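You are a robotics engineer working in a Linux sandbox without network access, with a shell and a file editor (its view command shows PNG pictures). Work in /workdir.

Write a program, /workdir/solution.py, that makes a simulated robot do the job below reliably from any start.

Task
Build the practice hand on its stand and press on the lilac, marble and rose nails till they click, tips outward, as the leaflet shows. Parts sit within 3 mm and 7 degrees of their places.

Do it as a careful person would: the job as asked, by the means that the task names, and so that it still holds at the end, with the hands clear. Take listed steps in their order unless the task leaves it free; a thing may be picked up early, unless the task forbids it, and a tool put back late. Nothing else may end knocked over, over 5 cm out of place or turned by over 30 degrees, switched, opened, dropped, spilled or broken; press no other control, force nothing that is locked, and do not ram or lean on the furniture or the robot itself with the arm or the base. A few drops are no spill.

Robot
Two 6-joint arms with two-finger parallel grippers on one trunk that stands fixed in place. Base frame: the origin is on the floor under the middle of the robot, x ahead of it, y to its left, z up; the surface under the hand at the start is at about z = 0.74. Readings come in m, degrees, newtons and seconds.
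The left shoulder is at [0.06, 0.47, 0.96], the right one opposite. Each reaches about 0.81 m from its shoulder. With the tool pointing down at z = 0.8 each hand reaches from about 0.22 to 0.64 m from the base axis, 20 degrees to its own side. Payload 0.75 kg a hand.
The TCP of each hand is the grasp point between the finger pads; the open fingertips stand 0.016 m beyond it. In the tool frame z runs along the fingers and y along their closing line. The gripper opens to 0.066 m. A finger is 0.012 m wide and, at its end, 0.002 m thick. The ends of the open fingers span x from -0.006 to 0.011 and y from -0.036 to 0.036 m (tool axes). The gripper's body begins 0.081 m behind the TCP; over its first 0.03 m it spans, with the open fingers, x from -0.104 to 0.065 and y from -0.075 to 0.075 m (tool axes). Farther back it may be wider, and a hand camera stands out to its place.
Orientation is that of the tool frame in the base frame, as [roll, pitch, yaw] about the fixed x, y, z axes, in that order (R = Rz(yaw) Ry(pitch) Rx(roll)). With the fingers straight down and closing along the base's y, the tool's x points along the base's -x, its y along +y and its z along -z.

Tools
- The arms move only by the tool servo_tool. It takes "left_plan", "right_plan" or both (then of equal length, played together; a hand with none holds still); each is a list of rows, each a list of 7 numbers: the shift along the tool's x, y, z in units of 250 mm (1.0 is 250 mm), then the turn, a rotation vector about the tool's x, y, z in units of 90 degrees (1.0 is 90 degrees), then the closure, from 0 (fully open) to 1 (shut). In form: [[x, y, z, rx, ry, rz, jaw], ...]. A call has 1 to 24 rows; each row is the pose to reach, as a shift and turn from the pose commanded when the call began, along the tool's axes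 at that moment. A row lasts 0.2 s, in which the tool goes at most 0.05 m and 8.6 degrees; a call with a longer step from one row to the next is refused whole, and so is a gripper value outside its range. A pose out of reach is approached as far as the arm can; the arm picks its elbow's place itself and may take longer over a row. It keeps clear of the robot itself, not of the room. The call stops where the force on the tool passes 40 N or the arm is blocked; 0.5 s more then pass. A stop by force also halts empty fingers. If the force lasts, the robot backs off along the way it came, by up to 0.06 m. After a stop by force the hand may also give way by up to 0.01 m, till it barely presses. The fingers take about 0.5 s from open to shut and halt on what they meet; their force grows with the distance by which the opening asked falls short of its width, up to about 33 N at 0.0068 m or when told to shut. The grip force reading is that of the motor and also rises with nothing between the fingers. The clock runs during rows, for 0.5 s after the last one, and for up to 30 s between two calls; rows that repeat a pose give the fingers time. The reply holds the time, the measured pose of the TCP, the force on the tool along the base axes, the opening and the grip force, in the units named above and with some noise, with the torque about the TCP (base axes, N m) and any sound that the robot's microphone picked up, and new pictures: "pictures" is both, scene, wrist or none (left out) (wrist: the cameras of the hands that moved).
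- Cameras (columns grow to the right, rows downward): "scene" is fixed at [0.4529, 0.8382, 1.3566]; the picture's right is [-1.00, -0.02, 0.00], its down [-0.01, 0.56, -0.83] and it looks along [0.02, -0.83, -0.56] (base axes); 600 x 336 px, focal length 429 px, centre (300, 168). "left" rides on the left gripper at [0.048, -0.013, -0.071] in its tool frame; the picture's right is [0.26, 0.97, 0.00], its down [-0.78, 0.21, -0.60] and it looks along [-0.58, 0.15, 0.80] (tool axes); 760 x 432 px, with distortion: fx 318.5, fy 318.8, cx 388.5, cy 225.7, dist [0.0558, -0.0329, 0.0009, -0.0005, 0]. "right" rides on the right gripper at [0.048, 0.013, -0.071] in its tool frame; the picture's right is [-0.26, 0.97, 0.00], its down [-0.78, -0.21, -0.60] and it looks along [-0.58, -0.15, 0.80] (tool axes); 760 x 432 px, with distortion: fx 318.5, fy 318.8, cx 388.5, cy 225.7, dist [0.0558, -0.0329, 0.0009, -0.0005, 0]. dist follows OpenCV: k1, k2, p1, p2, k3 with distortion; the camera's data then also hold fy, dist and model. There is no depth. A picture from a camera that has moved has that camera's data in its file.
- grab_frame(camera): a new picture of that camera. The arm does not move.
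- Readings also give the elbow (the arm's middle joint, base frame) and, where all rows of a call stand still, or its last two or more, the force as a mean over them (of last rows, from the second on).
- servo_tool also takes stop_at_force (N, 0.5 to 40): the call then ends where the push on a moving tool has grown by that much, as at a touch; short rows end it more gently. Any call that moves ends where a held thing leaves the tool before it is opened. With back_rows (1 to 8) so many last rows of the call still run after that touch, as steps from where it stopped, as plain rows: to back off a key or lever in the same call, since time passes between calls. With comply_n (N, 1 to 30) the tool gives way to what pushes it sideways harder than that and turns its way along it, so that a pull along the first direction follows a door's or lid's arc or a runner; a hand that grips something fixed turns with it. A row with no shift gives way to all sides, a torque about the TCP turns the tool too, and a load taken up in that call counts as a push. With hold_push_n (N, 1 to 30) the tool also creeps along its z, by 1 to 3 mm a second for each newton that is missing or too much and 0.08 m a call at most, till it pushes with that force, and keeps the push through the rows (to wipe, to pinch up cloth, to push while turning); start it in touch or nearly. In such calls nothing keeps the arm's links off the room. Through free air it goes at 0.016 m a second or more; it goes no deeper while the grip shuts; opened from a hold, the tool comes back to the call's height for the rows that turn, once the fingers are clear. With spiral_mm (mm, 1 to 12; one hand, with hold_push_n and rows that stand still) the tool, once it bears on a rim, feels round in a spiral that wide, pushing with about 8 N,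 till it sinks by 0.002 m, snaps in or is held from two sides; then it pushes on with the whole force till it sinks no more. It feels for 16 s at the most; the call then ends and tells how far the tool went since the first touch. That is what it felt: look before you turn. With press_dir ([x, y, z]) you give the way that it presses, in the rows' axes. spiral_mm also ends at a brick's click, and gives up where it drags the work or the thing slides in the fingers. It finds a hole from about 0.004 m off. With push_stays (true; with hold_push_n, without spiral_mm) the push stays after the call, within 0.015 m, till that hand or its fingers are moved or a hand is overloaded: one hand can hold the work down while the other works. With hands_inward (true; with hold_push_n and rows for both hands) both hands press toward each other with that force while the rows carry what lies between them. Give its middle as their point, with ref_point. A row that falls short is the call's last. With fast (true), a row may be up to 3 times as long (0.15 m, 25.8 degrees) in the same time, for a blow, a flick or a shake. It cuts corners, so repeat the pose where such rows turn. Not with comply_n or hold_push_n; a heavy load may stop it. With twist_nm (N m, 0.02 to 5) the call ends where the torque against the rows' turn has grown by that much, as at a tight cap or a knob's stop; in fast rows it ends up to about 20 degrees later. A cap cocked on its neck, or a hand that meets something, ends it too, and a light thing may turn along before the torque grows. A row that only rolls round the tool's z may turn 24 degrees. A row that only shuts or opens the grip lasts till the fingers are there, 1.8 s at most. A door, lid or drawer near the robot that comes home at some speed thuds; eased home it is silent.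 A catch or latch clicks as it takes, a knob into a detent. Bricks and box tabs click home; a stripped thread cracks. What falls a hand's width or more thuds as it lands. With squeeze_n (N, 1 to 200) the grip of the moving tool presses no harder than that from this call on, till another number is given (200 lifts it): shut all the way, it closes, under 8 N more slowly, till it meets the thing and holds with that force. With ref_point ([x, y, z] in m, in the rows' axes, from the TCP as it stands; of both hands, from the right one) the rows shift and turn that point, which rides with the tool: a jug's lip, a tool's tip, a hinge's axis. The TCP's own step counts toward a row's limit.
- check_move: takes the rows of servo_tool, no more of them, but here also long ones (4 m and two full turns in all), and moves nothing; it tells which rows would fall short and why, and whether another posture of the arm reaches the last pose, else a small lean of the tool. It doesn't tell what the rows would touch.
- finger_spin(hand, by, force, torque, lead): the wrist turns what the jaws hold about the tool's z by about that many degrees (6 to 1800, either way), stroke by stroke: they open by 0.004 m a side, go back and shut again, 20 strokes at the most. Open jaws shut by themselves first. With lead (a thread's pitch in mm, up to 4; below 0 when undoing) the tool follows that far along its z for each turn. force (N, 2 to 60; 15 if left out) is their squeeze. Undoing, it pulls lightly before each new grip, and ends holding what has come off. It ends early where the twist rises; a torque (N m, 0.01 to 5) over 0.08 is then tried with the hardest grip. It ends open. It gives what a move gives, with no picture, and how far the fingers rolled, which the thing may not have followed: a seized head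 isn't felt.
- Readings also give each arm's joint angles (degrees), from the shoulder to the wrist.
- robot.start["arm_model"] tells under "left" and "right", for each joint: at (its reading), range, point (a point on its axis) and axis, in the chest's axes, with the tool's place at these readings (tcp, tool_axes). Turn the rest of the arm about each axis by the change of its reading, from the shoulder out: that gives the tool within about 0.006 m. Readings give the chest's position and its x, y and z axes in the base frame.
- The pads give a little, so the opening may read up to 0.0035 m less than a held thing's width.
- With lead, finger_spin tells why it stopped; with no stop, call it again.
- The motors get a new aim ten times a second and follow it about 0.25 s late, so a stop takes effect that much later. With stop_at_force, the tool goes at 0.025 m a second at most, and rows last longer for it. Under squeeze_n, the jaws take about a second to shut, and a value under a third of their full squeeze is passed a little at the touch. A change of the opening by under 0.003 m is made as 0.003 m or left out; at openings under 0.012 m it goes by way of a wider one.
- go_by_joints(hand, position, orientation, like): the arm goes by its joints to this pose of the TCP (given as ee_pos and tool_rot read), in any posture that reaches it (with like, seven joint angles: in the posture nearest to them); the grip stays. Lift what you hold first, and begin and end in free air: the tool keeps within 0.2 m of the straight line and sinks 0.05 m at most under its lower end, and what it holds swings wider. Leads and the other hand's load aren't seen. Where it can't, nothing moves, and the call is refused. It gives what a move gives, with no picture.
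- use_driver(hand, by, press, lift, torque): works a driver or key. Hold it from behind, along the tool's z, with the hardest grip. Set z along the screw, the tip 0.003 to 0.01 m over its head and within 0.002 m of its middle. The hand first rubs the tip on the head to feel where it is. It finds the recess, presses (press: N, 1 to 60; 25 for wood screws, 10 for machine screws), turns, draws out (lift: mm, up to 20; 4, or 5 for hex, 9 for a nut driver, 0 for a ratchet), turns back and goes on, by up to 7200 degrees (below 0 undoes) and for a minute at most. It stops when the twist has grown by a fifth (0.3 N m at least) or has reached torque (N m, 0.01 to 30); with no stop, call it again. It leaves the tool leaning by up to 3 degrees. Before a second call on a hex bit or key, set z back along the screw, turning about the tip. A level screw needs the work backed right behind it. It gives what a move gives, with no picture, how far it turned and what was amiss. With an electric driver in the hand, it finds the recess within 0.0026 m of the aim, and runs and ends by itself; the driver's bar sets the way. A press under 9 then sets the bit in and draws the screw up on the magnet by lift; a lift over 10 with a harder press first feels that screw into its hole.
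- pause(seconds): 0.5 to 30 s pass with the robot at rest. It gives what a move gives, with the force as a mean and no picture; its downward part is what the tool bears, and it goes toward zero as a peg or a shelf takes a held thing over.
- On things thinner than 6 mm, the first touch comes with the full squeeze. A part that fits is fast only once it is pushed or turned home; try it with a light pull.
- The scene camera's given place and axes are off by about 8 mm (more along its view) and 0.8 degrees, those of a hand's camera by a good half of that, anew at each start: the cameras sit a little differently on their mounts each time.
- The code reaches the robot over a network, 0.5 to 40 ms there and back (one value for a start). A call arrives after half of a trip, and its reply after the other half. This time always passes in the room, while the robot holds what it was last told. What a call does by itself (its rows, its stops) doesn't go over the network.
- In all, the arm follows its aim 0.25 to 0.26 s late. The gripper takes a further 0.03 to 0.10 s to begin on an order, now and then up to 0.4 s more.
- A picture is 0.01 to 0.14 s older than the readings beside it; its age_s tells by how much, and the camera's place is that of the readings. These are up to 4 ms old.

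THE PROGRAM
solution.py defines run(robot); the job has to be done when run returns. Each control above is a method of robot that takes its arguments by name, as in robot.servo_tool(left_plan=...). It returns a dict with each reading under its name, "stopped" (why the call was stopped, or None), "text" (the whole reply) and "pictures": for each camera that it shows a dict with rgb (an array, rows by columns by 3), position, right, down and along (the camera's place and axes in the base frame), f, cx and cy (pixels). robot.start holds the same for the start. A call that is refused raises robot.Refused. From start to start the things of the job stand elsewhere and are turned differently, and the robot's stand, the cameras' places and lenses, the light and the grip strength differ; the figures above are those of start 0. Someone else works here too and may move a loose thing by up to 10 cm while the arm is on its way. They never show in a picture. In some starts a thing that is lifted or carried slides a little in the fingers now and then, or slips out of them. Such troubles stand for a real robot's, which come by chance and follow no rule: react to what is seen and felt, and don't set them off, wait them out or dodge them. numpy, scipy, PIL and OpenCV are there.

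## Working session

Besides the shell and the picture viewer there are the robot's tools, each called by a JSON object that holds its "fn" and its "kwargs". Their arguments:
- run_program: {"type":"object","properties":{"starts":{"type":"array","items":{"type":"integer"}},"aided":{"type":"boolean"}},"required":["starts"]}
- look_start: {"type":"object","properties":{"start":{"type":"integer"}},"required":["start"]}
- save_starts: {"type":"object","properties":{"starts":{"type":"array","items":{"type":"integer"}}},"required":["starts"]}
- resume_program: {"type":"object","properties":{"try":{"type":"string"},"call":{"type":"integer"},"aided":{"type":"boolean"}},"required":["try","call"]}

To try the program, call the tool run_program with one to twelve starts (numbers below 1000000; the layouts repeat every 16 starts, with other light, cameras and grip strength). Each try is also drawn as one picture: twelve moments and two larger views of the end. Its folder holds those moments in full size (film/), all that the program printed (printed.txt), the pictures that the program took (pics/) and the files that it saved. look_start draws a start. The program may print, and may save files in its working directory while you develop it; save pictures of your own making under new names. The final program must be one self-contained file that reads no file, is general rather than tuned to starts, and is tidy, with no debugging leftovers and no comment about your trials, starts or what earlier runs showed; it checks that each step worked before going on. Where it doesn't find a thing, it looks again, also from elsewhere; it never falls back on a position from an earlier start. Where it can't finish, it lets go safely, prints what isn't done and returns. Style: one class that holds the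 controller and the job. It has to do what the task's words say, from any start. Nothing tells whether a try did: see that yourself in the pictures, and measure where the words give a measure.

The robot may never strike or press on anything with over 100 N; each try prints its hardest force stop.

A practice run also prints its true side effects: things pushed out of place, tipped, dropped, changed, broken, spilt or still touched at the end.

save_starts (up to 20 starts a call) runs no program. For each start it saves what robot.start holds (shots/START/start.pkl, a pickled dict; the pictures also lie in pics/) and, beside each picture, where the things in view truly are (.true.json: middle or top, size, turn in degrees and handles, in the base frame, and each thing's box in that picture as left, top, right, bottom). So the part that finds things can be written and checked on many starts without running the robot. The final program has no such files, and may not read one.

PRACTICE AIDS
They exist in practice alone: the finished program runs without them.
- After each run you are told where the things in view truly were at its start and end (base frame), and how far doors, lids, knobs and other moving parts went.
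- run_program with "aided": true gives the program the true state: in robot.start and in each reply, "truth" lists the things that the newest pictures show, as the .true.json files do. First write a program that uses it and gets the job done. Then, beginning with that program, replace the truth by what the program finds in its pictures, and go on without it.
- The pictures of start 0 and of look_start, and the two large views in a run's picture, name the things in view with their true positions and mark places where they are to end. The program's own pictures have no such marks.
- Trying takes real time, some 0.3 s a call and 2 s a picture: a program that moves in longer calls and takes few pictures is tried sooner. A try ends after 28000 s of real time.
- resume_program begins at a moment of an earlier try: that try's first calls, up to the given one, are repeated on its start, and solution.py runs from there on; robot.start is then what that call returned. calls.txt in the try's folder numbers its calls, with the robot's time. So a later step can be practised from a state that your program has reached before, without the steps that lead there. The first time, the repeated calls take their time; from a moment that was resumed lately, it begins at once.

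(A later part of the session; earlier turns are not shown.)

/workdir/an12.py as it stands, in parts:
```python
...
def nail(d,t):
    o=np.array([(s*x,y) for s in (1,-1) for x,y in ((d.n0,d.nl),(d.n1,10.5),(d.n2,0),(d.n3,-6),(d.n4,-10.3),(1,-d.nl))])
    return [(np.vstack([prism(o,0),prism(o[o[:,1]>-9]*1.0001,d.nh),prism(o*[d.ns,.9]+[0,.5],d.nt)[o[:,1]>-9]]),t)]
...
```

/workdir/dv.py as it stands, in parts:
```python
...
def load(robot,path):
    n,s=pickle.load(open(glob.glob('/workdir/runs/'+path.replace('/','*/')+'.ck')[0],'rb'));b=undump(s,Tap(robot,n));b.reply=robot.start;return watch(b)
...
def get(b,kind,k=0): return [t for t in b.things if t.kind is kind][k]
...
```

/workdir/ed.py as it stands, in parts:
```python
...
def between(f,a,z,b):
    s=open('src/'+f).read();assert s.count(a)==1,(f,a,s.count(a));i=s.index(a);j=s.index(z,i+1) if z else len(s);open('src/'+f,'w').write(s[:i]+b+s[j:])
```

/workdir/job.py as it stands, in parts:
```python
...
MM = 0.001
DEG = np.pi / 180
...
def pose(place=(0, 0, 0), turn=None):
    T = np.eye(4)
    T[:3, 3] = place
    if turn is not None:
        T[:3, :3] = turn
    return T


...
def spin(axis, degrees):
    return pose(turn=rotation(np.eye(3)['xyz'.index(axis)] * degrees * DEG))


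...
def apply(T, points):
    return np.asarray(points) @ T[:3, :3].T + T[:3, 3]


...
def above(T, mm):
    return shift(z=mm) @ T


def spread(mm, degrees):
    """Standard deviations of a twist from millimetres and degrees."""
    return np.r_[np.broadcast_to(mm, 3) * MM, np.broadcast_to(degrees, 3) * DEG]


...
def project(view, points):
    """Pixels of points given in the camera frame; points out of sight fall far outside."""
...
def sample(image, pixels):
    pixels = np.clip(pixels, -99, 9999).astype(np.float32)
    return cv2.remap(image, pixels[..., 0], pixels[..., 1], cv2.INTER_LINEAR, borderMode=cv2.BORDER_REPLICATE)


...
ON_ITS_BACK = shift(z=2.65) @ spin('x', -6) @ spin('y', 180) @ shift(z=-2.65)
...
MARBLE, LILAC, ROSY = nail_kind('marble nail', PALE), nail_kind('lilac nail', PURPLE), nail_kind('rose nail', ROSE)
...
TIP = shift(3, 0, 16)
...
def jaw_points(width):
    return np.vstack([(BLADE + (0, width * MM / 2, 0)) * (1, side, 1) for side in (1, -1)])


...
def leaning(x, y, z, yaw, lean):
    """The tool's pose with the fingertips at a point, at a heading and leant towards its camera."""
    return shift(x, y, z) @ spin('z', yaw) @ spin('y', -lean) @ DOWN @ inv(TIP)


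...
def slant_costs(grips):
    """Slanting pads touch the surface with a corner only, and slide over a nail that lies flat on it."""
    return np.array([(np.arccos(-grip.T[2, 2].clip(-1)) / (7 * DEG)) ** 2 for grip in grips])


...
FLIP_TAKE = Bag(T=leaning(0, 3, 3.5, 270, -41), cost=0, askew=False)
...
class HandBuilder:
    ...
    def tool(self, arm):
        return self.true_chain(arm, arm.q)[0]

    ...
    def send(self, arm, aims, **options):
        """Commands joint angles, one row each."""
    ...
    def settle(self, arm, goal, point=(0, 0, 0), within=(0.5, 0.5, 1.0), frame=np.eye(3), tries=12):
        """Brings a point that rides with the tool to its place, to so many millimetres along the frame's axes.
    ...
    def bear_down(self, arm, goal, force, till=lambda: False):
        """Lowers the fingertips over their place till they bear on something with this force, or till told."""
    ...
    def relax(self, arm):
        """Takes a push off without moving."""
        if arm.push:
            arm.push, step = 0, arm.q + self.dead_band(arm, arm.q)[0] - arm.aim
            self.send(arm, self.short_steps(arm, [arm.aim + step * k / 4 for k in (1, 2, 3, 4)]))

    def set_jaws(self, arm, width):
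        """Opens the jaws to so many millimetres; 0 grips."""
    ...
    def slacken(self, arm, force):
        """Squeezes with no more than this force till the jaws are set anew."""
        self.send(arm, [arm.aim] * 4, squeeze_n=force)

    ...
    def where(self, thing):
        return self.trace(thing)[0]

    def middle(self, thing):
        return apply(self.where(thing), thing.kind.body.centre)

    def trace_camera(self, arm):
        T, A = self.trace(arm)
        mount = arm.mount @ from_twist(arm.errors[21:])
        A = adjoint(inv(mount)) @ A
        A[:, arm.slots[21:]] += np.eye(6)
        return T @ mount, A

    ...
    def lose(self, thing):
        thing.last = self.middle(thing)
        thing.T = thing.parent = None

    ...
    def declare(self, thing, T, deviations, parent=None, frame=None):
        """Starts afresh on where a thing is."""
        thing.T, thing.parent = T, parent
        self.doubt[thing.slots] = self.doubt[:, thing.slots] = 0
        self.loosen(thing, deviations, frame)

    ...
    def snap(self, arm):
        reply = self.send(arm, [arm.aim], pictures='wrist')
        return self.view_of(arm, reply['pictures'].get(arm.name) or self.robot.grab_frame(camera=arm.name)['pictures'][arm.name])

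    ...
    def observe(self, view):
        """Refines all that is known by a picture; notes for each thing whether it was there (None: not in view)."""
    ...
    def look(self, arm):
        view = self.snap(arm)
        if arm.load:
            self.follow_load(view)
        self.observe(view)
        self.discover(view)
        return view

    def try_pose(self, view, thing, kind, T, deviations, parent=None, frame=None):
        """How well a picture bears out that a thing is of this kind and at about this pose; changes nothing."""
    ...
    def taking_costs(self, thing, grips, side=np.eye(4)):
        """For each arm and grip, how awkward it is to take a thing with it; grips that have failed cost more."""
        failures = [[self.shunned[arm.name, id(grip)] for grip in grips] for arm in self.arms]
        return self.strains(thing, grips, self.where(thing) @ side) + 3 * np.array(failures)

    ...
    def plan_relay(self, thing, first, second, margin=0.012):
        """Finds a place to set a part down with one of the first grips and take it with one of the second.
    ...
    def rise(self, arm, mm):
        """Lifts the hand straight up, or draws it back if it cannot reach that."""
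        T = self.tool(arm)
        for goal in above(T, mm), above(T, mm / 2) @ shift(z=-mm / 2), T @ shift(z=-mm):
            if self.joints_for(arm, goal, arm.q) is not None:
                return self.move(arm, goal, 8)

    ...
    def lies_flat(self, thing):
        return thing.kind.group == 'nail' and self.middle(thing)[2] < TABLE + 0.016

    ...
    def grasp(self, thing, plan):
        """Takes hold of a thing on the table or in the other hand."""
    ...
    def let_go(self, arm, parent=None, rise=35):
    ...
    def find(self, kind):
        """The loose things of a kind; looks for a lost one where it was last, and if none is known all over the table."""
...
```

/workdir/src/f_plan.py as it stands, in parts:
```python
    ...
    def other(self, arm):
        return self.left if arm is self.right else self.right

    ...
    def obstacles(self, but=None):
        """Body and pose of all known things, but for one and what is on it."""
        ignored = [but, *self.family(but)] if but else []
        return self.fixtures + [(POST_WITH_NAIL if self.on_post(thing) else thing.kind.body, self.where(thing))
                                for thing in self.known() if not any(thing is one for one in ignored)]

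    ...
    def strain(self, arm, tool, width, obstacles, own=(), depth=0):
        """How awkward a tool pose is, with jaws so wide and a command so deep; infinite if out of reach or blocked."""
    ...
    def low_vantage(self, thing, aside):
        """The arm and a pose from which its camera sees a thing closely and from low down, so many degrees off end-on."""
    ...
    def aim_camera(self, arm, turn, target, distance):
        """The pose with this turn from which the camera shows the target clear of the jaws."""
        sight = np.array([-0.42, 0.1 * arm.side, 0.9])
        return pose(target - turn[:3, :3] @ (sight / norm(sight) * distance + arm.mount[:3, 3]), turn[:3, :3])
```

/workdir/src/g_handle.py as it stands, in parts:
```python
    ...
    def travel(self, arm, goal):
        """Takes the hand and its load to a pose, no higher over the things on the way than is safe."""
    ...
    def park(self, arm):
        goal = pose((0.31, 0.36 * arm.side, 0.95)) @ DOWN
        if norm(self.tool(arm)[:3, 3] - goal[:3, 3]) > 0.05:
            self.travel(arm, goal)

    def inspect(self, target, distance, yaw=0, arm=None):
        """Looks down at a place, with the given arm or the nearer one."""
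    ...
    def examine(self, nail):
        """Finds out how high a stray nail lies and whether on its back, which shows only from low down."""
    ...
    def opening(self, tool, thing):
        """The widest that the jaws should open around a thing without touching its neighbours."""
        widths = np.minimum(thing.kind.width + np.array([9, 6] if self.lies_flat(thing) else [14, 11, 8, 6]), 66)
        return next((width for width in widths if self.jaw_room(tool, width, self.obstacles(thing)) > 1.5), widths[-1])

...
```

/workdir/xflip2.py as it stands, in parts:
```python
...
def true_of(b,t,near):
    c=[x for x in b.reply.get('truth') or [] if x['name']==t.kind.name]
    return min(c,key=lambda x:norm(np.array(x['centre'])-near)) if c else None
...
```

```bash
cd /workdir && cat an87.py xflip4.py dv.py && sed -n 1,110p src/b2_pictures.py
```

```text
import pickle,numpy as np
np.set_printoptions(precision=2,suppress=True,linewidth=170)
R=[r for r in pickle.load(open('shade2.pkl','rb')) if r[5]<20 and r[6]<45]
for q in 90,100:
  for nm,fn in ('A',lambda p:p[3:6].mean()-p[[0,8]].mean()),('range',lambda p:p[3:6].max()-p[[0,8]].min()):
    for kind in 'marb','lila','rose':
      print(q,nm,kind,end=' ')
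      for lab,c in ('up',lambda t:t<15),('back',lambda t:t>160):
        s=np.array([fn(np.percentile(r[8],q,axis=0)) for r in R if r[2]==kind and c(r[3])])
        print(lab,len(s),np.percentile(s,[0,2,5,25,50,100]) if lab=='up' else np.sort(s),end=' | ')
      print()
for r in R:
    if r[3]>160 and r[2]=='marb': p=np.percentile(r[8],95,axis=0);print(r[:4],'%.0f %.0f %.0f %.0f'%r[4:8],p-p[4])
from dv import *
import job
from xflip2 import true_of
def DROP(y,h,th): return Bag(T=leaning(0,y,h,90,th))
def locate(b,t,arm,near):
    """with the truth's help; also notes the shading cue"""
    for k in range(2):
        v=b.inspect(near,.19,30+40*k,arm);x=true_of(b,t,near-b.off)
        if x and norm(np.array(x['centre'])+b.off-near)<.07: break
    else: return None
    c=np.array(x['centre'])+b.off;own=[u for u in b.known() if u.kind is t.kind and norm((b.middle(u)-c)[:2])<.012]
    if own and own[0] is not t: b.lose(own[0])
    best=max((b.try_pose(v,t,t.kind,pose(c)@spin('z',x['yaw']+a)@pose(-t.kind.body.centre)@(ON_ITS_BACK if x['tilt']>120 else np.eye(4)),spread((4,4,1),(1,1,5))) for a in (0,180)),key=SCORE)
    b.declare(t,best.fitted,spread((2,2,1),(1,1,3)));b.observe(v)
    for yaw in (70,-50):
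        if t.T is not None: b.inspect(b.middle(t),.17,yaw)
    return x
def run(robot,path,variants,limit=700):
    b=load(robot,path);b.look(b.left);n0=b.robot.n;k=0;Z=np.zeros((2,1))
    t=b.find(MARBLE)[0];b.inspect(b.middle(t),.2);b.off=b.middle(t)-true_of(b,t,b.middle(t))['centre']
    for kind in (MARBLE,LILAC,ROSY):
        t=b.find(kind)[0];done=0
        while b.robot.n-n0<limit and done<4:
          try:
            over=b.where(t)[2,2]<0
            if over:
                name,take,h,th,drag=variants[k%len(variants)];G=Bag(T=leaning(0,2,3.5,270,-take),cost=0,askew=False)
                p=b.plan_relay(t,([DROP(8,h,th)],b.taking_costs(t,[G],ON_ITS_BACK)),([FLIP_TAKE],Z),.025)
                if np.isinf(p.cost):
                    name='relay';p=b.plan_relay(t,(kind.grips,b.taking_costs(t,kind.grips,ON_ITS_BACK)+[g.cost for g in kind.grips]),([G],Z),.025)
                else: p.grip=G
                if np.isinf(p.cost): print('no plan');break
                p.hold=ON_ITS_BACK@p.grip.T
            else:
                name='reset';lean=16 if b.lies_flat(t) else 32;G=Bag(T=leaning(0,4,-1+5*np.sin(lean*DEG),90,-lean),cost=0,askew=False)
                p=b.plan_relay(t,([Bag(T=leaning(0,-5,*((40,70) if lean==16 else (21,60))[:1],270,70 if lean==16 else 60))],b.taking_costs(t,[G])),([FLIP_TAKE],Z),.025)
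                if np.isinf(p.cost): print('no plan');break
                p.grip=G;p.hold=G.T
            b.grasp(t,p);arm=p.arm;g=apply(p.put,TIP[:3,3]);info=''
            if name in('reset','relay'):
                b.travel(arm,above(p.put,12));b.settle(arm,above(p.put,1),TIP[:3,3],(3,3,1.5),tries=3)
            else:
                k+=1;done+=1
                b.travel(arm,above(p.put,12));b.settle(arm,above(p.put,3),TIP[:3,3],(3,3,1),tries=3);b.bear_down(arm,p.put,6);b.relax(arm)
                x=b.robot.grab_frame(camera=arm.name);x=[u for u in x.get('truth',[]) if u['name']==kind.name and norm(np.array(u['centre'])+b.off-g)<.03]
                info='z %.1f held tilt %s'%((apply(b.tool(arm),TIP[:3,3])-g)[2]*1e3,x and x[0]['tilt'])
                if drag:
                    with suppress(Setback):
                        b.slacken(arm,8);d=-b.tool(arm)[:3,2]*(1,1,0);b.move(arm,pose(d/norm(d)*drag*MM-(0,0,drag*.4*MM))@b.tool(arm),2)
                    info+=' still held' if arm.load else ' popped'
            arm.load=t;t.T=t.T if t.T is not None else np.eye(4);t.parent=arm;b.let_go(arm);b.lose(t)
            x=locate(b,t,arm,g)
            print(b.robot.n,name,kind.name[:4],info,'->',x and ((np.array(x['centre'])+b.off-g)[:2]*1e3,x['tilt']),flush=True)
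          except Setback as e:
            print(b.robot.n,'setback',e);near=t.last if t.T is None else b.middle(t)
            for a in b.arms:
                b.relax(a)
                if a.load: b.let_go(a)
                else: b.rise(a,30)
            locate(b,t,None,near)
          if t.T is None: print('lost');break
"""Dev helpers on top of job.py"""
import os;os.environ.setdefault('OPENBLAS_NUM_THREADS','1')
import sys,pickle,time,glob,json,re
sys.path.insert(0,'/workdir')
from job import *
import job
np.set_printoptions(precision=1,suppress=True,linewidth=170)
MD=np.array([1000]*3+[57.3]*3)
NAMES={'stand':'hand stand','cradle bar':'purple cradle bar','palm':'practice palm','long finger':'long practice finger','medium finger':'medium practice finger','short finger':'short practice finger','thumb':'practice thumb'}
def truth_of(s):
    T={}
    for f in glob.glob(f'/workdir/shots/{s%16}/pics/*.true.json'):
        for t in json.load(open(f))['things']: T[t['name']+str(t['centre'])]=t
    return list(T.values())
def compare(b,truth):
    o=[]
    for t in b.things:
        if t.T is None: o.append(t.kind.name+' LOST');continue
        T=b.where(t);c=apply(T,t.kind.body.centre);c_=[x for x in truth if x['name']==NAMES.get(t.kind.name,t.kind.name)]
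        if not c_: continue
        x=min(c_,key=lambda x:norm(c-x['centre']));d=(c-x['centre'])*1e3;per=180 if t.kind.group=='board' else 360
        o.append('%s %.0f,%.0f,%.0f|%.0f|t%.0f/%d'%(t.kind.name[:6],*d,(heading(T)-x['yaw']+per/2)%per-per/2,np.degrees(np.arccos(T[2,2])),x['tilt']))
    return '  '.join(o)
def overlay(b,view,sc=1,crop=None,gap=2.5,tag=''):
    cam=b.trace_camera(view.arm)[0];scene=b.scene(cam,b.known())
    im=np.clip(view.rgb,0,255).astype(np.uint8);x0,y0,x1,y1=crop or (0,0,760,432)
    im=cv2.warpAffine(im,np.array([[1/sc,0,x0+.5/sc-.5],[0,1/sc,y0+.5/sc-.5]]),(int((x1-x0)*sc),int((y1-y0)*sc)),flags=cv2.INTER_CUBIC|cv2.WARP_INVERSE_MAP)
    jaws=b.jaws_in(cam,JAWS,[view.arm])
    for k,(body,T) in enumerate(scene[4:]+jaws):
        n=len(scene)-4;r=outline(view,body,T,scene if k<n else jaws,gap/min(sc,1.5)*1.3)
        col=(0,255,255) if k>=n else (0,255,0) if getattr(b.known()[k],'seen',None) is not False else (255,0,0)
        for q in np.round((r.pixels-[x0,y0]+.5)*sc-.5).astype(int):
            if 0<=q[0]<im.shape[1] and 0<=q[1]<im.shape[0]: im[q[1]:q[1]+1+(sc>2),q[0]:q[0]+1+(sc>2)]=col
    im=np.ascontiguousarray(im[::-1,::-1]);cv2.putText(im,tag,(3,12),0,.45,(255,255,0),1,cv2.LINE_AA);return im
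def grid(ims,n,fn='/workdir/v/a.png'):
    ims=list(ims)
    while len(ims)%n: ims.append(np.zeros_like(ims[0]))
    cv2.imwrite(fn,np.vstack([np.hstack(ims[i:i+n]) for i in range(0,len(ims),n)])[...,::-1])
def hits(b): return ' '.join('%s:%.2f/%.1f'%(t.kind.name[:4],t.hit,t.shown) for t in b.known() if getattr(t,'seen',None) is not None)
class Tap:
    """Counts calls, keeps pictures."""
    def __init__(s,robot,n=0): s.r=robot;s.start=robot.start;s.Refused=robot.Refused;s.n=n;s.say=print
    def __getattr__(s,name):
        f=getattr(s.r,name)
        def g(**k):
            s.n+=1;r=f(**k);extra=[l for l in r['text'].split('\n') if not re.match(r'(t:|(left|right)_[a-z_ ]+:|(left|right) joints allow|chest|truth|picture|stops so far: \d+, the hardest at \d+ N$|taken)',l)]
            if extra: getattr(s,'say')('   >>',' | '.join(extra)[:200])
            return r
        return g
import io,traceback
SHARED=list({id(k):k for k in KINDS}.values())+list(FITS.values())
class Pk(pickle.Pickler):
    def persistent_id(s,o): return next((i for i,k in enumerate(SHARED) if k is o),None) if isinstance(o,Bag) else None
class Un(pickle.Unpickler):
    def persistent_load(s,i): return SHARED[i] if i<len(SHARED) else None
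def dump(b):
    f=io.BytesIO();Pk(f).dump({k:v for k,v in b.__dict__.items() if k not in('robot','reply') and not callable(v)});return f.getvalue()
def undump(s,robot=None):
    b=HandBuilder.__new__(HandBuilder);b.__dict__.update(Un(io.BytesIO(s)).load());b.robot=robot;b.__dict__.setdefault('shunned',Counter())
    for name,kind,on,seat in STEPS: b.steps[name].seat=seat
    return b
def save(b,name,quiet=False):
    pickle.dump((b.robot.n,dump(b)),open(name+'.ck','wb'))
    if not quiet: print('checkpoint',name,b.robot.n)
def load(robot,path):
    n,s=pickle.load(open(glob.glob('/workdir/runs/'+path.replace('/','*/')+'.ck')[0],'rb'));b=undump(s,Tap(robot,n));b.reply=robot.start;return watch(b)
def watch(b):
    """Saves the state before each picture, for replay, and logs the main moves."""
    snap=b.snap
    def snap2(arm):
        v=snap(arm);v.n=b.robot.n;p=dict(b.reply['pictures'][arm.name]);p['rgb']=cv2.imencode('.png',p['rgb'])[1];pickle.dump((dump(b),arm.name,p,b.reply.get('truth')),open('s%04d.pkl'%v.n,'wb'));return v
    b.snap=snap2;log=open('log.txt','w');t0=time.time()
    def say(*a): print('%4d %4.0fs'%(b.robot.n,time.time()-t0),*a,file=log,flush=True)
    b.say=b.robot.say=say
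    send=b.send;calls=open('forces.pkl','wb')
    def send2(arm,aims,**k):
        a0,q0=arm.aim,arm.q
        try: return send(arm,aims,**k)
        finally:
            r=b.reply;pickle.dump(dict(n=b.robot.n,arm=arm.name,a0=a0,q0=q0,aims=aims,q=arm.q,f=r[arm.name+'_ft_force'],t=r[arm.name+'_torque'],w=arm.width,tool=b.tool(arm),stopped=r['stopped'],who=[f.name for f in traceback.extract_stack() if f.filename.endswith('job.py')]),calls);calls.flush()
    b.send=send2
    def wrap(name,before=None,after=None):
        f=getattr(b,name)
        def g(*a,**k):
            if before: before(*a,**k)
            try: r=f(*a,**k)
            except Setback as e:
                if not hasattr(e,'told'): e.told=1;say('  !! in',name,e)
                raise
            if after: after(r,*a,**k)
            return r
        setattr(b,name,g)
    def mis():
        st=getattr(b,'now',None);t=st and next((a.load for a in b.arms if a.load),st.thing)
        return ' | off %s'%b.misfit(b.steps[st.name],t) if t and t.T is not None and b.stand.T is not None and st.on and t.kind is st.kind and norm(b.misfit(st,t)[:3])<60 else ''
    def start(st):
        if not st.failures: save(b,st.name.replace(' ','_'),True)
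        b.now=st;say('== '+st.name,'failures',st.failures)
    wrap('install',start,lambda r,st:say('== DONE',st.name,b.misfit(st,st.thing)))
    wrap('look',after=lambda r,arm:say('  look',arm.name[0],hits(b),mis()))
    wrap('grasp',lambda t,p:say('grasp',t.kind.name,p.arm.name,'cost %.0f'%getattr(p,'cost',0),'lean %.0f'%np.degrees(np.arccos(-(b.where(t)@p.hold)[2,2])),'at',b.where(t)[:3,3]*1e3,'relay' if getattr(p,'put',None) is not None else ''),lambda r,t,p:say('  width',p.arm.width,tw(p.hold@t.T)))
    wrap('put_down',lambda a,T:say('put_down',(T@TIP)[:3,3]*1e3))
    wrap('align',after=lambda r,*a:say('  aligned',mis()))
    wrap('press',after=lambda r,arm,g,p,f:say('  press',arm.name[0],(apply(b.tool(arm),p)-apply(g,p))*1e3,np.array(b.reply[arm.name+'_ft_force'])))
    for n in('recover','review','hold_palm','let_go','set_aside','present','press_on','pass_over'): wrap(n,lambda *a,n=n,**k:say(n))
    wrap('slide_in',lambda st,a:st.failures or save(b,st.name.replace(' ','_')+'_held',True));wrap('lay_on',lambda st,a:st.failures or save(b,st.name.replace(' ','_')+'_held',True))
    wrap('check',lambda:say('== check'),lambda r:[say('   ',st.name,st.done and b.misfit(st,st.thing)) for st in b.work()]);wrap('fetch');wrap('best_stand_shift',after=lambda r:say('shift',r*1e3))
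    wrap('survey',after=lambda r:(save(b,'survey',True),say('edge %.3f'%b.table_edge,compare(b,truth_of(int(os.getcwd().split('start')[1]))))))
    return b
import os
def replay(path):
    s,h,p,tr=pickle.load(open(path,'rb'));b=undump(s);arm=getattr(b,h)
    if p['rgb'].ndim<3: p['rgb']=cv2.imdecode(p['rgb'],1)
    v=develop(p,arm.tint);v.arm=arm;v.truth=tr;return b,v
def tw(T): return to_twist(T)*MD
def sd(b,A): return np.sqrt(np.diag(A@b.doubt@A.T))*MD
def get(b,kind,k=0): return [t for t in b.things if t.kind is kind][k]
def forces(run):
    f=open(glob.glob('/workdir/runs/'+run+'*')[0]+'/forces.pkl','rb');o=[]
    while True:
        try: o.append(Bag(**pickle.load(f)))
        except Exception: return o
def from_picture(robot,run,n):
    """State at a picture of an earlier run."""
    s,h,p,tr=pickle.load(open(glob.glob('/workdir/runs/%s*'%run)[0]+'/s%04d.pkl'%n,'rb'));b=undump(s,Tap(robot,n));b.reply=robot.start;return watch(b)
def told(b,*names):
    tr=b.reply.get('truth') or []
    return ' '.join('%s %s y%.0f t%.0f;'%(t['name'][:6],np.array(t['centre'])*1e3,t['yaw'],t['tilt']) for t in tr if any(n in t['name'] for n in names))
_undump=undump
def undump(s,robot=None):
    b=_undump(s,robot)
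    if 'fixtures' not in b.__dict__: b.fixtures=[(x,np.eye(4)) for x in b.boards]
    return b
# ---------------------------------------------------------------- pictures

SHAPE_ERROR = 0.15 * MM


def project(view, points):
    """Pixels of points given in the camera frame; points out of sight fall far outside."""
    z = np.maximum(points[..., 2], 1e-4)
    x, y = points[..., 0] / z, points[..., 1] / z
    near = x * x + y * y < 2.5
    r = np.minimum(x * x + y * y, 2.5)
    k1, k2, p1, p2 = view.dist[:4]
    gain = 1 + k1 * r + k2 * r * r
    u = x * gain + near * (2 * p1 * x * y + p2 * (r + 2 * x * x))
    v = y * gain + near * (2 * p2 * x * y + p1 * (r + 2 * y * y))
    return np.stack([u, v], -1) * view.focal + view.centre


def sample(image, pixels):
    pixels = np.clip(pixels, -99, 9999).astype(np.float32)
    return cv2.remap(image, pixels[..., 0], pixels[..., 1], cv2.INTER_LINEAR, borderMode=cv2.BORDER_REPLICATE)


def in_frame(view, pixels, margin=3):
    return np.all((pixels > margin) & (pixels < np.array(view.rgb.shape[1::-1]) - 1 - margin), axis=-1)


def colours(rgb):
    """Logarithmic brightness, red against green and blue against green."""
    log = np.log(cv2.GaussianBlur(rgb.astype(np.float32), (0, 0), 1.0) + 8)
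    return log.mean(2), log[..., 0] - log[..., 1], log[..., 2] - log[..., 1]


def camera_tint(rgb):
    """The camera's colour cast, judged by the wooden table top."""
    light, u, v = colours(rgb)
    wood = (u - v > 0.25) & (u + v < 0.05) & (light > 4.3) & (rgb.max(2) < 245)
    if wood.mean() < 0.03:
        return 0.0, 0.0
    return np.clip([np.median(u[wood]) - 0.19, np.median(v[wood]) + 0.235], -0.08, 0.08).tolist()


def develop(picture, tint):
    """A picture with its lens data and, for each tone, a map of where it shows."""
    light, u, v = colours(picture['rgb'])
    u, v = u - tint[0], v - tint[1]
    rgb = cv2.GaussianBlur(picture['rgb'].astype(np.float32), (0, 0), 0.7)
    warm = expit((0.07 - v + u) / 0.025)
    glare = np.clip((rgb[..., 0] - 246) / 6, 0, 1)
    skin = expit((u + 1.05 * v - 0.02) / 0.02) * expit((u - 0.14) / 0.02) * expit(-v / 0.03) * expit((light - 3.7) / 0.12)
    maps = {
        # where red is overexposed, skin looks like wood
        SKIN: np.maximum(skin, 0.45 * glare * expit((-0.1 - v) / 0.02)),
        WHITE: expit((v + 0.10) / 0.025) * expit((0.15 - u) / 0.025) * warm * expit((light - 4.45) / 0.12),
        BOARD: expit((v - u - 0.07) / 0.03) * expit((0.03 - u) / 0.02),
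        PURPLE: expit((u + v - 0.26) / 0.06) * expit((v - 0.5 * u - 0.02) / 0.04) * expit((u - 0.06) / 0.03),
        ROSE: expit((u + v - 0.42) / 0.06) * expit((0.5 * u - v) / 0.04),
        PALE: np.clip((0.35 - np.hypot(1.4 * u, v)) / 0.2, 0, 1) * warm * expit((light - 4.0) / 0.15),
        WOOD: np.maximum(np.abs(u - 0.19) < 0.07, glare) * (np.abs(v + 0.235) < 0.11) * (light > 4.3),
    }
    # in tinted shade, a tone still stands out from its surroundings in some grade, where it is plausible at all
    grades = {SKIN: (u, skin), WHITE: (np.clip(v, -0.3, 0.02) * warm, expit((v + 0.17) / 0.02) * expit((light - 4.6) / 0.1))}
    return Bag(rgb=rgb, maps=maps, grades=grades, glare=glare,
               focal=np.array([picture['f'], picture.get('fy', picture['f'])]),
               centre=np.array([picture['cx'], picture['cy']]), dist=np.asarray(picture.get('dist', np.zeros(5))))


def outline(view, body, T, scene, gap=3.0):
    """Visible outline points of a body at T in the camera frame, and how a twist of it moves them in the picture."""
    eye = inv(T)[:3, 3]
    facing = np.einsum('efk,ek->ef', body.normals, eye - body.edges[:, 0]) > 0
    rim = (facing[:, 0] != facing[:, 1]) & (body.tones[body.owner] != HIDDEN)
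    ends, owner = body.edges[rim], body.owner[rim]
    seen = apply(T, ends)
    length = norm(np.diff(seen[..., :2] / np.maximum(seen[..., 2:], 0.03), axis=1)[:, 0], axis=1) * view.focal[0]
    total = np.r_[0, np.cumsum(np.minimum(length, 1500))]
    at = np.arange(gap / 2, total[-1], gap)
    e = np.searchsorted(total, at, side='right') - 1
    along = ends[e, 1] - ends[e, 0]
    points = ends[e, 0] + along * ((at - total[e]) / np.diff(total)[e])[:, None]
    out = np.cross(along, points - eye)
    out *= (np.sign(np.sum(out * (points - body.middles[owner[e]]), 1)) / norm(out, axis=1))[:, None]
    rays, tone = apply(T, points + 0.25 * MM * out), body.tones[owner[e]]
    pixels = project(view, apply(T, points))
    keep = np.isinf(first_met([(body, T)], rays)[0])
    whole = max(keep.sum(), 1)
    depth, behind = first_met(scene, rays)
    blends = (behind == tone) | (behind == HIDDEN) | (tone == PALE) & np.isin(behind, (WHITE, GREY))
    keep = in_frame(view, pixels) & (rays[:, 2] > 0.02) & ~blends & ((depth - 1) * norm(rays, axis=1) > -1.5 * MM)
    points, along, rays, pixels, tone = (a[keep] for a in (points, along, rays, pixels, tone))
    moves = np.stack([project(view, apply(T, points + 1e-6 * axis)) - pixels for axis in np.eye(3)], 2) / 1e-6
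    tangent = np.einsum('nik,nk->ni', moves, along)
    normal = tangent[:, ::-1] * [1, -1] / np.maximum(norm(tangent, axis=1), 1e-9)[:, None]
    normal *= np.sign(np.sum(normal * (project(view, rays) - pixels), 1))[:, None]
    moves = np.concatenate([moves, np.cross(points[:, None], moves)], 2)
    return Bag(points=points, pixels=pixels, normal=normal, tone=tone, shown=len(points) / whole,
               moves=moves, J=np.einsum('nik,ni->nk', moves, normal))


def shape_noise(rim):
    """How a model's errors and a picture's blur shift neighbouring outline points alike (square pixels)."""
    scale = norm(rim.J[:, :3], axis=1) * SHAPE_ERROR
    return np.outer(scale, scale) * np.exp(-0.5 * cdist(rim.points, rim.points, 'sqeuclidean') / 0.012 ** 2) + 0.25 ** 2


def find_edges(view, rim, reach):
    """For each outline point the edges met along its normal: offsets in pixels and how well each fits its tone."""
    steps = np.arange(-reach - 4, reach + 5)
    line = rim.pixels[:, None] + steps[None, :, None] * rim.normal[:, None]
    side = rim.normal[:, None, ::-1] * [1.3, -1.3]
```

```bash
cd /workdir && cat an86b.py && python3 an87.py | head -40
```

```text
from dv import *
from multiprocessing import Pool
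YS=np.linspace(-6,10,40);HW=np.interp(YS,[-6,1,10],[6.2,7.3,7.25])
US=np.array([-.85,-.75,-.65,-.3,0,.3,.65,.75,.85])
def one(f):
    try: b,v=replay(f)
    except Exception: return []
    if v.arm.load or not v.truth: return []
    cam=b.trace_camera(v.arm)[0];o=[]
    near=[t for t in b.known() if t.kind.group=='nail' and t.parent is None and norm(b.middle(t)-cam[:3,3])<.2]
    if not near: return []
    b.observe(v);cam=b.trace_camera(v.arm)[0]
    for t in near:
        if t.T is None or not t.seen or t.shown<.95 or t.hit<.6: continue
        x=min([x for x in v.truth if x['name']==t.kind.name],key=lambda x:norm(b.middle(t)-x['centre']),default=None)
        if not x or norm(b.middle(t)-x['centre'])>.02: continue
        T=inv(cam)@b.where(t);eye=inv(T)[:3,3];d=norm(eye)
        P=np.stack(np.broadcast_arrays(US[None]*HW[:,None],YS[:,None],0),-1)*MM
        I=sample(v.rgb,project(v,apply(T,P)));L=np.log(I+8).mean(2);p=L
        o.append((f[5:16],int(f[-8:-4]),t.kind.name[:4],x['tilt'],d*1e3,np.degrees(np.arctan2(abs(eye[0]),abs(eye[2]))),np.degrees(np.arctan2(abs(eye[1]),abs(eye[2]))),I[:,4].min(1).mean(),p))
    return o
if __name__=='__main__':
    K={r[:2] for r in pickle.load(open('shade.pkl','rb')) if r[5]<20 and r[6]<45}
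    F=[f for r in sys.argv[1:] for f in sorted(glob.glob('runs/%s*/s0*.pkl'%r)) if (f[5:16],int(f[-8:-4])) in K]
    R=sum(Pool(2).map(one,F,8),[]);pickle.dump(R,open('shade2.pkl','wb'));print(len(R))
90 A marb up 91 [-0.13  0.03  0.06  0.12  0.15  0.44] | back 6 [0.01 0.01 0.01 0.04 0.04 0.1 ] | 
90 A lila up 84 [0.04 0.06 0.07 0.1  0.13 0.37] | back 9 [-0.   -0.   -0.   -0.   -0.    0.    0.01  0.01  0.01] | 
90 A rose up 52 [0.04 0.05 0.09 0.14 0.18 0.31] | back 3 [0.   0.   0.01] | 
90 range marb up 91 [0.06 0.1  0.12 0.23 0.29 0.72] | back 6 [0.01 0.02 0.02 0.09 0.18 0.21] | 
90 range lila up 84 [0.11 0.14 0.17 0.25 0.32 0.72] | back 9 [0.   0.   0.   0.   0.01 0.01 0.01 0.02 0.02] | 
90 range rose up 52 [0.12 0.14 0.18 0.23 0.3  0.6 ] | back 3 [0.   0.02 0.02] | 
100 A marb up 91 [0.02 0.03 0.05 0.09 0.12 0.42] | back 6 [-0.02  0.    0.01  0.01  0.01  0.1 ] | 
100 A lila up 84 [0.04 0.05 0.07 0.1  0.14 0.4 ] | back 9 [-0.   -0.   -0.   -0.   -0.   -0.    0.01  0.01  0.01] | 
100 A rose up 52 [0.06 0.07 0.08 0.14 0.17 0.32] | back 3 [0.   0.   0.01] | 
100 range marb up 91 [0.04 0.06 0.1  0.2  0.26 0.73] | back 6 [0.   0.01 0.01 0.03 0.05 0.21] | 
100 range lila up 84 [0.11 0.14 0.16 0.24 0.32 0.77] | back 9 [0.   0.   0.   0.   0.01 0.01 0.01 0.02 0.02] | 
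100 range rose up 52 [0.14 0.15 0.17 0.23 0.29 0.59] | back 3 [0.01 0.02 0.02] | 
('059_start74', 56, 'marb', 174) 155 4 5 223 [-0.04 -0.09 -0.06 -0.01  0.    0.    0.01  0.01  0.01]
('059_start74', 66, 'marb', 174) 150 5 8 152 [ 0.07  0.06  0.05  0.04  0.   -0.02 -0.09 -0.07 -0.04]
('059_start74', 68, 'marb', 174) 107 6 8 171 [-0.    0.    0.   -0.01  0.   -0.01 -0.1  -0.15 -0.21]
('059_start74', 95, 'marb', 174) 157 2 5 235 [-0. -0. -0. -0.  0. -0. -0. -0. -0.]
('059_start74', 104, 'marb', 174) 148 8 8 221 [-0.01 -0.   -0.   -0.    0.    0.   -0.01 -0.01 -0.01]
('059_start74', 106, 'marb', 174) 109 5 7 217 [-0.01 -0.01 -0.    0.01  0.    0.    0.   -0.   -0.  ]
```

```bash
cd /workdir && python3 - <<'P'
import pickle,numpy as np
np.set_printoptions(precision=2,suppress=True,linewidth=170)
R=[r for r in pickle.load(open('shade2.pkl','rb')) if r[5]<20 and r[6]<45]
f=lambda r:(lambda p:p[3:6].max()-p[[0,8]].min())(np.percentile(r[8],90,axis=0))
U=sorted([r for r in R if r[3]<15],key=f)
for r in U[:12]: print(r[:4],'%.0f %.0f %.0f %.0f'%r[4:8],'%.3f'%f(r),np.percentile(r[8],90,axis=0)-5)
print(sorted({r[0] for r in R}))
P
ls runs | tail -30 | tr '\n' ' '; du -sh runs; df -h /workdir | tail -1
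```

```text
('058_start74', 223, 'marb', 0) 190 3 43 244 0.064 [0.57 0.57 0.57 0.57 0.57 0.57 0.57 0.56 0.51]
('060_start74', 106, 'marb', 0) 121 18 19 230 0.086 [0.49 0.56 0.57 0.57 0.57 0.57 0.56 0.54 0.49]
('058_start74', 203, 'marb', 0) 147 1 44 239 0.102 [0.56 0.57 0.57 0.57 0.57 0.57 0.57 0.54 0.47]
('053_start69', 108, 'marb', 0) 116 9 38 109 0.112 [-0.04 -0.03 -0.06 -0.09 -0.04  0.02  0.02 -0.05 -0.09]
('058_start74', 102, 'lila', 0) 124 17 42 176 0.112 [0.4  0.42 0.44 0.42 0.39 0.37 0.35 0.33 0.31]
('053_start66', 131, 'marb', 0) 192 10 30 209 0.115 [0.5  0.52 0.51 0.51 0.5  0.49 0.47 0.45 0.4 ]
('059_start74', 56, 'marb', 0) 156 17 4 226 0.120 [0.54 0.56 0.56 0.56 0.56 0.54 0.52 0.49 0.44]
('059_start74', 66, 'rose', 0) 142 13 6 83 0.124 [-0.08 -0.05 -0.04 -0.08 -0.11 -0.12 -0.15 -0.17 -0.2 ]
('060_start74', 104, 'marb', 0) 151 15 7 220 0.129 [0.41 0.5  0.54 0.54 0.54 0.53 0.51 0.48 0.45]
('060_start74', 157, 'lila', 0) 144 20 14 102 0.133 [ 0.02  0.06  0.1   0.1   0.06  0.05  0.02 -0.   -0.03]
('058_start74', 145, 'marb', 0) 112 6 14 225 0.138 [0.55 0.55 0.55 0.55 0.54 0.53 0.51 0.48 0.41]
('058_start74', 99, 'rose', 0) 187 4 2 151 0.141 [0.22 0.26 0.29 0.33 0.34 0.34 0.29 0.26 0.2 ]
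['053_start64', '053_start65', '053_start66', '053_start67', '053_start68', '053_start69', '053_start70', '053_start73', '053_start74', '053_start75', '053_start77', '058_start74', '059_start74', '060_start74', '062_start77']
049_start51 049_start53 049_start56 049_start57 049_start59 050_start59 051_start51 052_start60 053_start64 053_start65 053_start66 053_start67 053_start68 053_start69 053_start70 053_start73 053_start74 053_start75 053_start77 053_start78 054_start69 055_start69 056_start69 057_start74 058_start74 059_start74 060_start74 061_start77 062_start77 063_start77 6.2G	runs
/dev/vda        252G  8.3G   73G  11% /
```

```bash
cd /workdir && cat > e1.py <<'P'
from ed import *
between('g_handle.py','    def examine(self, nail):','    def opening(self, tool, thing):','''    def examine(self, nail):
        """Finds out whether a stray nail lies on its back, by its shading, and how high, which shows only from low down."""
        shades = []
        for yaw in (0, 70, -50):
            view = self.inspect(self.middle(nail), 0.17, yaw)
            if nail.T is None:
                return
            if view and nail.seen:
                shades.append(nail_shading(view, inv(self.trace_camera(view.arm)[0]) @ self.where(nail)))
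        side, T = ON_ITS_BACK if min(shades, default=1) < 0.04 else np.eye(4), self.where(nail)
        flat = pose([*T[:2, 3], TABLE]) @ spin('z', np.arctan2(-T[0, 1], T[1, 1]) / DEG) @ side
        if (T[2, 2] < 0) != (flat[2, 2] < 0):
            self.declare(nail, pose(T[:3, 3], flat[:3, :3]), nail.kind.doubt / 2)
        spot, play = self.low_vantage(nail), spread((3, 3, 1.5), (1, 1, 4))
        if np.isfinite(spot.cost):
            self.park(self.other(spot.arm))
            self.set_jaws(spot.arm, 66)
            self.travel(spot.arm, spot.tool)
            view = self.snap(spot.arm)
            best = max((self.try_pose(view, nail, nail.kind, above(flat, height), play) for height in range(-2, 23, 4)), key=SCORE)
            if best.score > 0.5:
                self.declare(nail, best.T, play)
                self.observe(view)
        if nail.T is not None:
            nail.last = None

''')
between('f_plan.py','    def low_vantage(self, thing, aside):','    def aim_camera','''    def low_vantage(self, thing):
        """The arm and a pose from which its camera sees a thing closely and from low down."""
        options = []
        for arm, yaw, lean in product(self.arms, range(0, 360, 30), (42, 30, 18)):
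            T = self.aim_camera(arm, spin('z', yaw) @ spin('y', -lean) @ DOWN, self.middle(thing), 0.12)
            T = above(T, max(0, TABLE + 0.025 - apply(T, jaw_points(66))[:, 2].min()) / MM)
            options.append(Bag(cost=self.strain(arm, T, 66, self.obstacles()) + (42 - lean) / 3, arm=arm, tool=T))
        return min(options, key=COST)

''')
P
cat ed.py; sed -n 110,258p src/b2_pictures.py | grep -n "^def "
```

```text
import os;os.chdir('/workdir')
def sub(f,a,b):
    s=open('src/'+f).read();assert s.count(a)==1,(f,a,s.count(a));open('src/'+f,'w').write(s.replace(a,b))
def between(f,a,z,b):
    s=open('src/'+f).read();assert s.count(a)==1,(f,a,s.count(a));i=s.index(a);j=s.index(z,i+1) if z else len(s);open('src/'+f,'w').write(s[:i]+b+s[j:])
40:def nearest_edge(offset, fit, expected, width):
47:def search(view, bodies, covers, doubt):
69:def align(view, bodies, covers, doubt, widely=False):
99:def stencil(body, tone, yaw, grid, cells):
110:def candidates(view, camera, scene, kind, most, leaflet):
141:def floor_votes(view, camera, scene, floor):
```

```bash
cd /workdir && sed -i 's/spot, play = self.low_vantage(nail), spread((3, 3, 1.5), (1, 1, 4))/spot, play = self.low_vantage(nail), spread((2, 2, 1.5), (1, 1, 4))/' e1.py && cat >> e1.py <<'P'
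sub('b2_pictures.py','def floor_votes(view, camera, scene, floor):','''def nail_shading(view, T):
    """How much darker than its middle line a nail's darker flank is; its flat underside is evenly lit."""
    y = np.linspace(-6, 10, 40)
    x = np.outer((0, 0.3, -0.3, 0.85, -0.85), np.interp(y, (-6, 1, 10), (6.2, 7.3, 7.25)))
    pixels = project(view, apply(T, np.stack(np.broadcast_arrays(x, y, 0), -1) * MM))
    light = np.percentile(np.log(sample(view.rgb, pixels) + 8).mean(2), 90, axis=1)
    return light[:3].max() - light[3:].min()


def floor_votes(view, camera, scene, floor):''')
P
python3 e1.py && ./build.sh && cat > xflip5.py <<'P'
from dv import *
import job
from xflip2 import true_of
def DROP(y,h,th): return Bag(T=leaning(0,y,h,90,th))
def locate(b,t,arm,near):
    """the program's own way, checked against the truth"""
    v=b.inspect(near,.19,30,arm);x=true_of(b,t,near-b.off)
    if t.T is None: b.find(t.kind)
    if t.T is None: return None,'lost'
    S=[];f=job.nail_shading
    def g(*a): S.append(f(*a));return S[-1]
    job.nail_shading=g;b.examine(t);job.nail_shading=f
    if t.T is None: return x,'lost in examine'
    x=true_of(b,t,b.middle(t)-b.off) or x
    ok=x and (x['tilt']>120)==(b.where(t)[2,2]<0)
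    msg='%s %s err %s'%('ok' if ok else 'WRONG',np.round(S,2).tolist(),x and (b.middle(t)-b.off-x['centre'])*1e3)
    if x and not ok:
        b.declare(t,b.where(t)@ON_ITS_BACK,spread((2,2,1),(6,2,3)));b.inspect(b.middle(t),.17)
    return x,msg
def run(robot,path,variants,limit=800,kinds=(MARBLE,LILAC,ROSY),each=4):
    b=load(robot,path);b.look(b.left);n0=b.robot.n;k=0;Z=np.zeros((2,1))
    t=b.find(MARBLE)[0];b.inspect(b.middle(t),.2);b.off=b.middle(t)-true_of(b,t,b.middle(t))['centre']
    rf=b.reach_for;slow=[0]
    def rf2(t,p,a):
        rf(t,p,a)
        if b.where(t)[2,2]<0:
            b.snap(p.arm)
            if slow[0]: p.arm.jaw=1.0;b.send(p.arm,[p.arm.aim]*8,squeeze_n=slow[0]);p.arm.jaw=.99
            b.set_jaws(p.arm,0);b.snap(p.arm);print('  take at',b.robot.n,'width',p.arm.width)
    b.reach_for=rf2
    for kind in kinds:
        t=b.find(kind)[0];done=0
        while b.robot.n-n0<limit and done<each:
          try:
            over=b.where(t)[2,2]<0;slow[0]=0
            if over:
                name,y,take,sl,th,slack=variants[k%len(variants)];G=Bag(T=leaning(0,y,3.5,270,-take),cost=0,askew=False);h=max(13.7-y,6.5)
                p=b.plan_relay(t,([DROP(8,h,th)],b.taking_costs(t,[G],ON_ITS_BACK)),([FLIP_TAKE],Z),.025)
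                if np.isinf(p.cost):
                    name='relay';p=b.plan_relay(t,(kind.grips,b.taking_costs(t,kind.grips,ON_ITS_BACK)+slant_costs(kind.grips)+[g.cost for g in kind.grips]),([G],Z),.025)
                else: p.grip=G;slow[0]=sl;k+=1;done+=1
                if np.isinf(p.cost): print('no plan');break
                p.hold=ON_ITS_BACK@p.grip.T
            else:
                name='reset';lean=16 if b.lies_flat(t) else 32;G=Bag(T=leaning(0,4,-1+5*np.sin(lean*DEG),90,-lean),cost=0,askew=False)
                p=b.plan_relay(t,([Bag(T=leaning(0,-5,*((40,70) if lean==16 else (21,60))[:1],270,70 if lean==16 else 60))],b.taking_costs(t,[G])),([FLIP_TAKE],Z),.025)
                if np.isinf(p.cost): print('no plan');break
                p.grip=G;p.hold=G.T
            print(b.robot.n,name,kind.name[:4],p.arm.name[0],flush=True)
            b.grasp(t,p);arm=p.arm;g=apply(p.put,TIP[:3,3]);info=''
            if name in('reset','relay'):
                b.travel(arm,above(p.put,12));b.settle(arm,above(p.put,1),TIP[:3,3],(3,3,1.5),tries=3)
            else:
                b.travel(arm,above(p.put,12));b.settle(arm,above(p.put,3),TIP[:3,3],(3,3,1),tries=3)
                with suppress(Setback):
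                    if slack: b.slacken(arm,slack)
                    b.bear_down(arm,p.put,6);b.relax(arm)
                x=b.robot.grab_frame(camera=arm.name);x=[u for u in x.get('truth',[]) if u['name']==kind.name and norm(np.array(u['centre'])+b.off-g)<.03]
                info='z %.1f held tilt %s %s'%((apply(b.tool(arm),TIP[:3,3])-g)[2]*1e3,x and x[0]['tilt'],'' if arm.load else 'popped')
            arm.load=t;t.T=t.T if t.T is not None else np.eye(4);t.parent=arm;b.let_go(arm);b.lose(t)
            x,msg=locate(b,t,arm,g)
            print('   ',info,'->',x and ((np.array(x['centre'])+b.off-g)[:2]*1e3,x['tilt']),msg,flush=True)
          except Setback as e:
            print('    setback',e);near=t.last if t.T is None else b.middle(t)
            for a in b.arms:
                b.relax(a)
                if a.load: b.let_go(a)
                else: b.rise(a,30)
            x,msg=locate(b,t,None,near);print('   ',x and x['tilt'],msg)
          if t.T is None: print('lost');break
P
cat xflip2.py | head -8
cat > solution.py <<'P'
import sys; sys.path.insert(0,'/workdir')
import xflip5
def run(robot):
    xflip5.run(robot,'053_start77/middle_nail',[('y7',7,43,0,56,0),('y7slow',7,43,5,56,4),('y9',9,43,0,56,4),('y5slow',5,43,5,56,0)],900)
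P
```

```text
from dv import *
# nails put on their backs (or dropped), then found and flipped with no help from the truth
def true_of(b,t,near):
    c=[x for x in b.reply.get('truth') or [] if x['name']==t.kind.name]
    return min(c,key=lambda x:norm(np.array(x['centre'])-near)) if c else None
def report(b,t,tag):
    if t.T is None: print(b.robot.n,tag,'lost');return
    x=true_of(b,t,b.middle(t));T=b.where(t)
```

{"fn": "resume_program", "kwargs": {"try": "053_start77", "call": 337, "aided": true}}

```text
start 77: the program ran to its end; ended at 2658 s after 912 calls; force stops 0; side effects: none; picture: runs/064_start77/film.png
truly, at the start (base frame, m): hand stand middle [0.488, 0.0, 0.759], turned -94.0 degrees; purple cradle bar middle [0.349, 0.245, 0.756], turned -165.0 degrees; practice palm middle [0.516, 0.219, 0.758], turned 4.0 degrees; long practice finger middle [0.482, -0.14, 0.754], turned -90.0 degrees; practice thumb middle [0.496, -0.18, 0.755], turned -90.0 degrees; medium practice finger middle [0.444, -0.234, 0.754], turned -118.0 degrees; short practice finger middle [0.581, -0.29, 0.748], turned 37.0 degrees; medium practice finger middle [0.467, -0.316, 0.754], turned -96.0 degrees; marble nail middle [0.372, -0.14, 0.76], turned -90.0 degrees; lilac nail middle [0.372, -0.18, 0.76], turned -90.0 degrees; rose nail middle [0.372, -0.22, 0.76], turned -90.0 degrees; marble nail middle [0.372, -0.26, 0.76], turned -90.0 degrees; lilac nail middle [0.372, -0.3, 0.76], turned -90.0 degrees; finger board middle [0.445, -0.22, 0.749], turned -90.0 degrees; palm board middle [0.465, 0.251, 0.743], turned -88.0 degrees
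truly, at the end (base frame, m): hand stand middle [0.456, 0.036, 0.759], turned -95.0 degrees; purple cradle bar middle [0.391, 0.052, 0.76], turned -96.0 degrees; practice palm middle [0.484, 0.038, 0.776], turned -95.0 degrees; long practice finger middle [0.386, 0.039, 0.775], turned -89.0 degrees; medium practice finger middle [0.394, 0.011, 0.775], turned -76.0 degrees; short practice finger middle [0.411, 0.089, 0.775], turned -117.0 degrees; medium practice finger middle [0.394, 0.067, 0.775], turned -103.0 degrees; lilac nail middle [0.38, -0.18, 0.76], turned -89.0 degrees; rose nail middle [0.314, -0.082, 0.742], turned 1.0 degrees; finger board middle [0.455, -0.219, 0.749], turned -89.0 degrees; palm board middle [0.465, 0.251, 0.743], turned -88.0 degrees
09999999776482582, 0.019999999552965164, 0.0] err [ 0.5  2.7 -0.7]
644 y7 lila r
  take at 661 width 12.7
    z 2.2 held tilt 78  -> (array([-3.5, -9.7]), 0) ok [0.2199999988079071, 0.17000000178813934, 0.20999999344348907] err [-0.5 -0.9  1.2]
684 reset lila r
     -> (array([ 0. , 28.6]), 174) ok [0.019999999552965164, 0.0, 0.0] err [-0.2 -2.1  1.7]
721 y7slow lila r
  take at 738 width 12.7
    setback the lilac nail slipped out
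    174 ok [0.009999999776482582, 0.0, 0.0] err [-0.3 -1.5  1.1]
762 y9 lila r
  take at 781 width 12.8
    z 0.2 held tilt 79  -> (array([ -4.5, -11.7]), 0) ok [0.25, 0.17000000178813934, 0.18000000715255737] err [-0.1  2.3 -0.8]
806 reset lila r
     -> (array([ 8. , 30.6]), 174) ok [0.0, 0.009999999776482582, 0.0] err [-0.3  0.5  0.1]
841 y5slow lila r
  take at 860 width 3.4
    setback the jaws did not close on the lilac nail as they should
    174 ok [0.029999999329447746, 0.0, 0.0] err [ 0.1 -2.4  1.7]
878 reset rose r
     -> (array([-12. ,  14.6]), 174) ok [-0.0, 0.0, -0.0] err [ 2.3  0.7 -1.2]
911 relay rose r
  take at 928 width 13.0
     -> (array([ 1.5, -2.7]), 174) ok [0.009999999776482582, 0.009999999776482582, 0.009999999776482582] err [ 0.6 -0.   0.9]
946 relay rose r
  take at 965 width 13.0
     -> (array([ 0.5, -4.7]), 174) ok [0.009999999776482582, 0.009999999776482582, 0.009999999776482582] err [1.1 1.3 1.1]
983 relay rose r
  take at 1003 width 12.8
     -> (array([-0.5, -1.7]), 174) ok [0.0, 0.009999999776482582, 0.0] err [0.9 1.  1.2]
1022 relay rose r
  take at 1041 width 13.0
     -> (array([-1.5, -2.7]), 174) ok [0.009999999776482582, 0.009999999776482582, 0.009999999776482582] err [1.1 0.8 1.1]
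1059 relay rose r
  take at 1076 width 13.1
     -> (array([ 1.5, -5.7]), 174) ok [0.009999999776482582, 0.009999999776482582, 0.009999999776482582] err [0.7 0.8 0.8]
1094 relay rose r
  take at 1114 width 12.7
     -> (array([-0.5, -3.7]), 174) ok [0.0, 0.009999999776482582, 0.009999999776482582] err [0.1 0.4 0.9]
1132 relay rose r
  take at 1152 width 12.8
     -> (array([-0.5, -0.7]), 174) ok [0.009999999776482582, 0.009999999776482582, 0.009999999776482582] err [1.1 0.2 0.8]
1170 relay rose r
  take at 1192 width 13.0
     -> (array([-1.5, -1.7]), 174) ok [0.009999999776482582, 0.009999999776482582, 0.009999999776482582] err [0.8 0.8 1.2]
1210 relay rose r
  take at 1229 width 13.0
     -> (array([-0.5,  2.3]), 174) ok [0.009999999776482582, 0.009999999776482582, 0.009999999776482582] err [ 1.   4.8 -1.4]
```

```bash
cd /workdir && sed -E 's/([0-9]\.[0-9]{2})[0-9]+/\1/g' runs/064_start77/printed.txt | head -32 | cut -c1-170
```

```text
340 reset marb r
     -> (array([  5.5, -20.7]), 174) ok [0.00, 0.00, 0.00] err [ 1.4  3.3 -2.1]
374 y7 marb r
  take at 392 width 2.8
    setback the jaws did not close on the marble nail as they should
    174 ok [0.00, 0.01, 0.00] err [ 1.1  3.5 -2. ]
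408 y7slow marb r
  take at 426 width 12.6
    setback the marble nail slipped out
    174 ok [0.00, 0.00, 0.00] err [ 0.9  1.  -1.1]
451 relay marb r
  take at 470 width 12.7
     -> (array([ 1.5, -6.7]), 174) ok [0.0, 0.00, 0.0] err [ 2.9  0.9 -0.4]
489 y9 marb r
  take at 508 width 12.8
    z 0.2 held tilt 78  -> (array([  5.5, -11.7]), 0) ok [0.20, 0.21, 0.15] err [-0.2  0.7 -0.1]
533 reset marb r
     -> (array([-12.5, -25.7]), 174) ok [0.00, 0.00, 0.00] err [ 2.1  4.1 -2. ]
569 y5slow marb r
  take at 588 width 12.6
    z 2.2 held tilt 78  -> (array([-20.5,  30.3]), 0) ok [0.17, 0.18, 0.20] err [0.5 0.6 0.1]
612 reset lila r
     -> (array([-8. , 17.6]), 174) ok [0.00, 0.01, 0.0] err [ 0.5  2.7 -0.7]
644 y7 lila r
  take at 661 width 12.7
    z 2.2 held tilt 78  -> (array([-3.5, -9.7]), 0) ok [0.21, 0.17, 0.20] err [-0.5 -0.9  1.2]
684 reset lila r
     -> (array([ 0. , 28.6]), 174) ok [0.01, 0.0, 0.0] err [-0.2 -2.1  1.7]
721 y7slow lila r
  take at 738 width 12.7
    setback the lilac nail slipped out
    174 ok [0.00, 0.0, 0.0] err [-0.3 -1.5  1.1]
```

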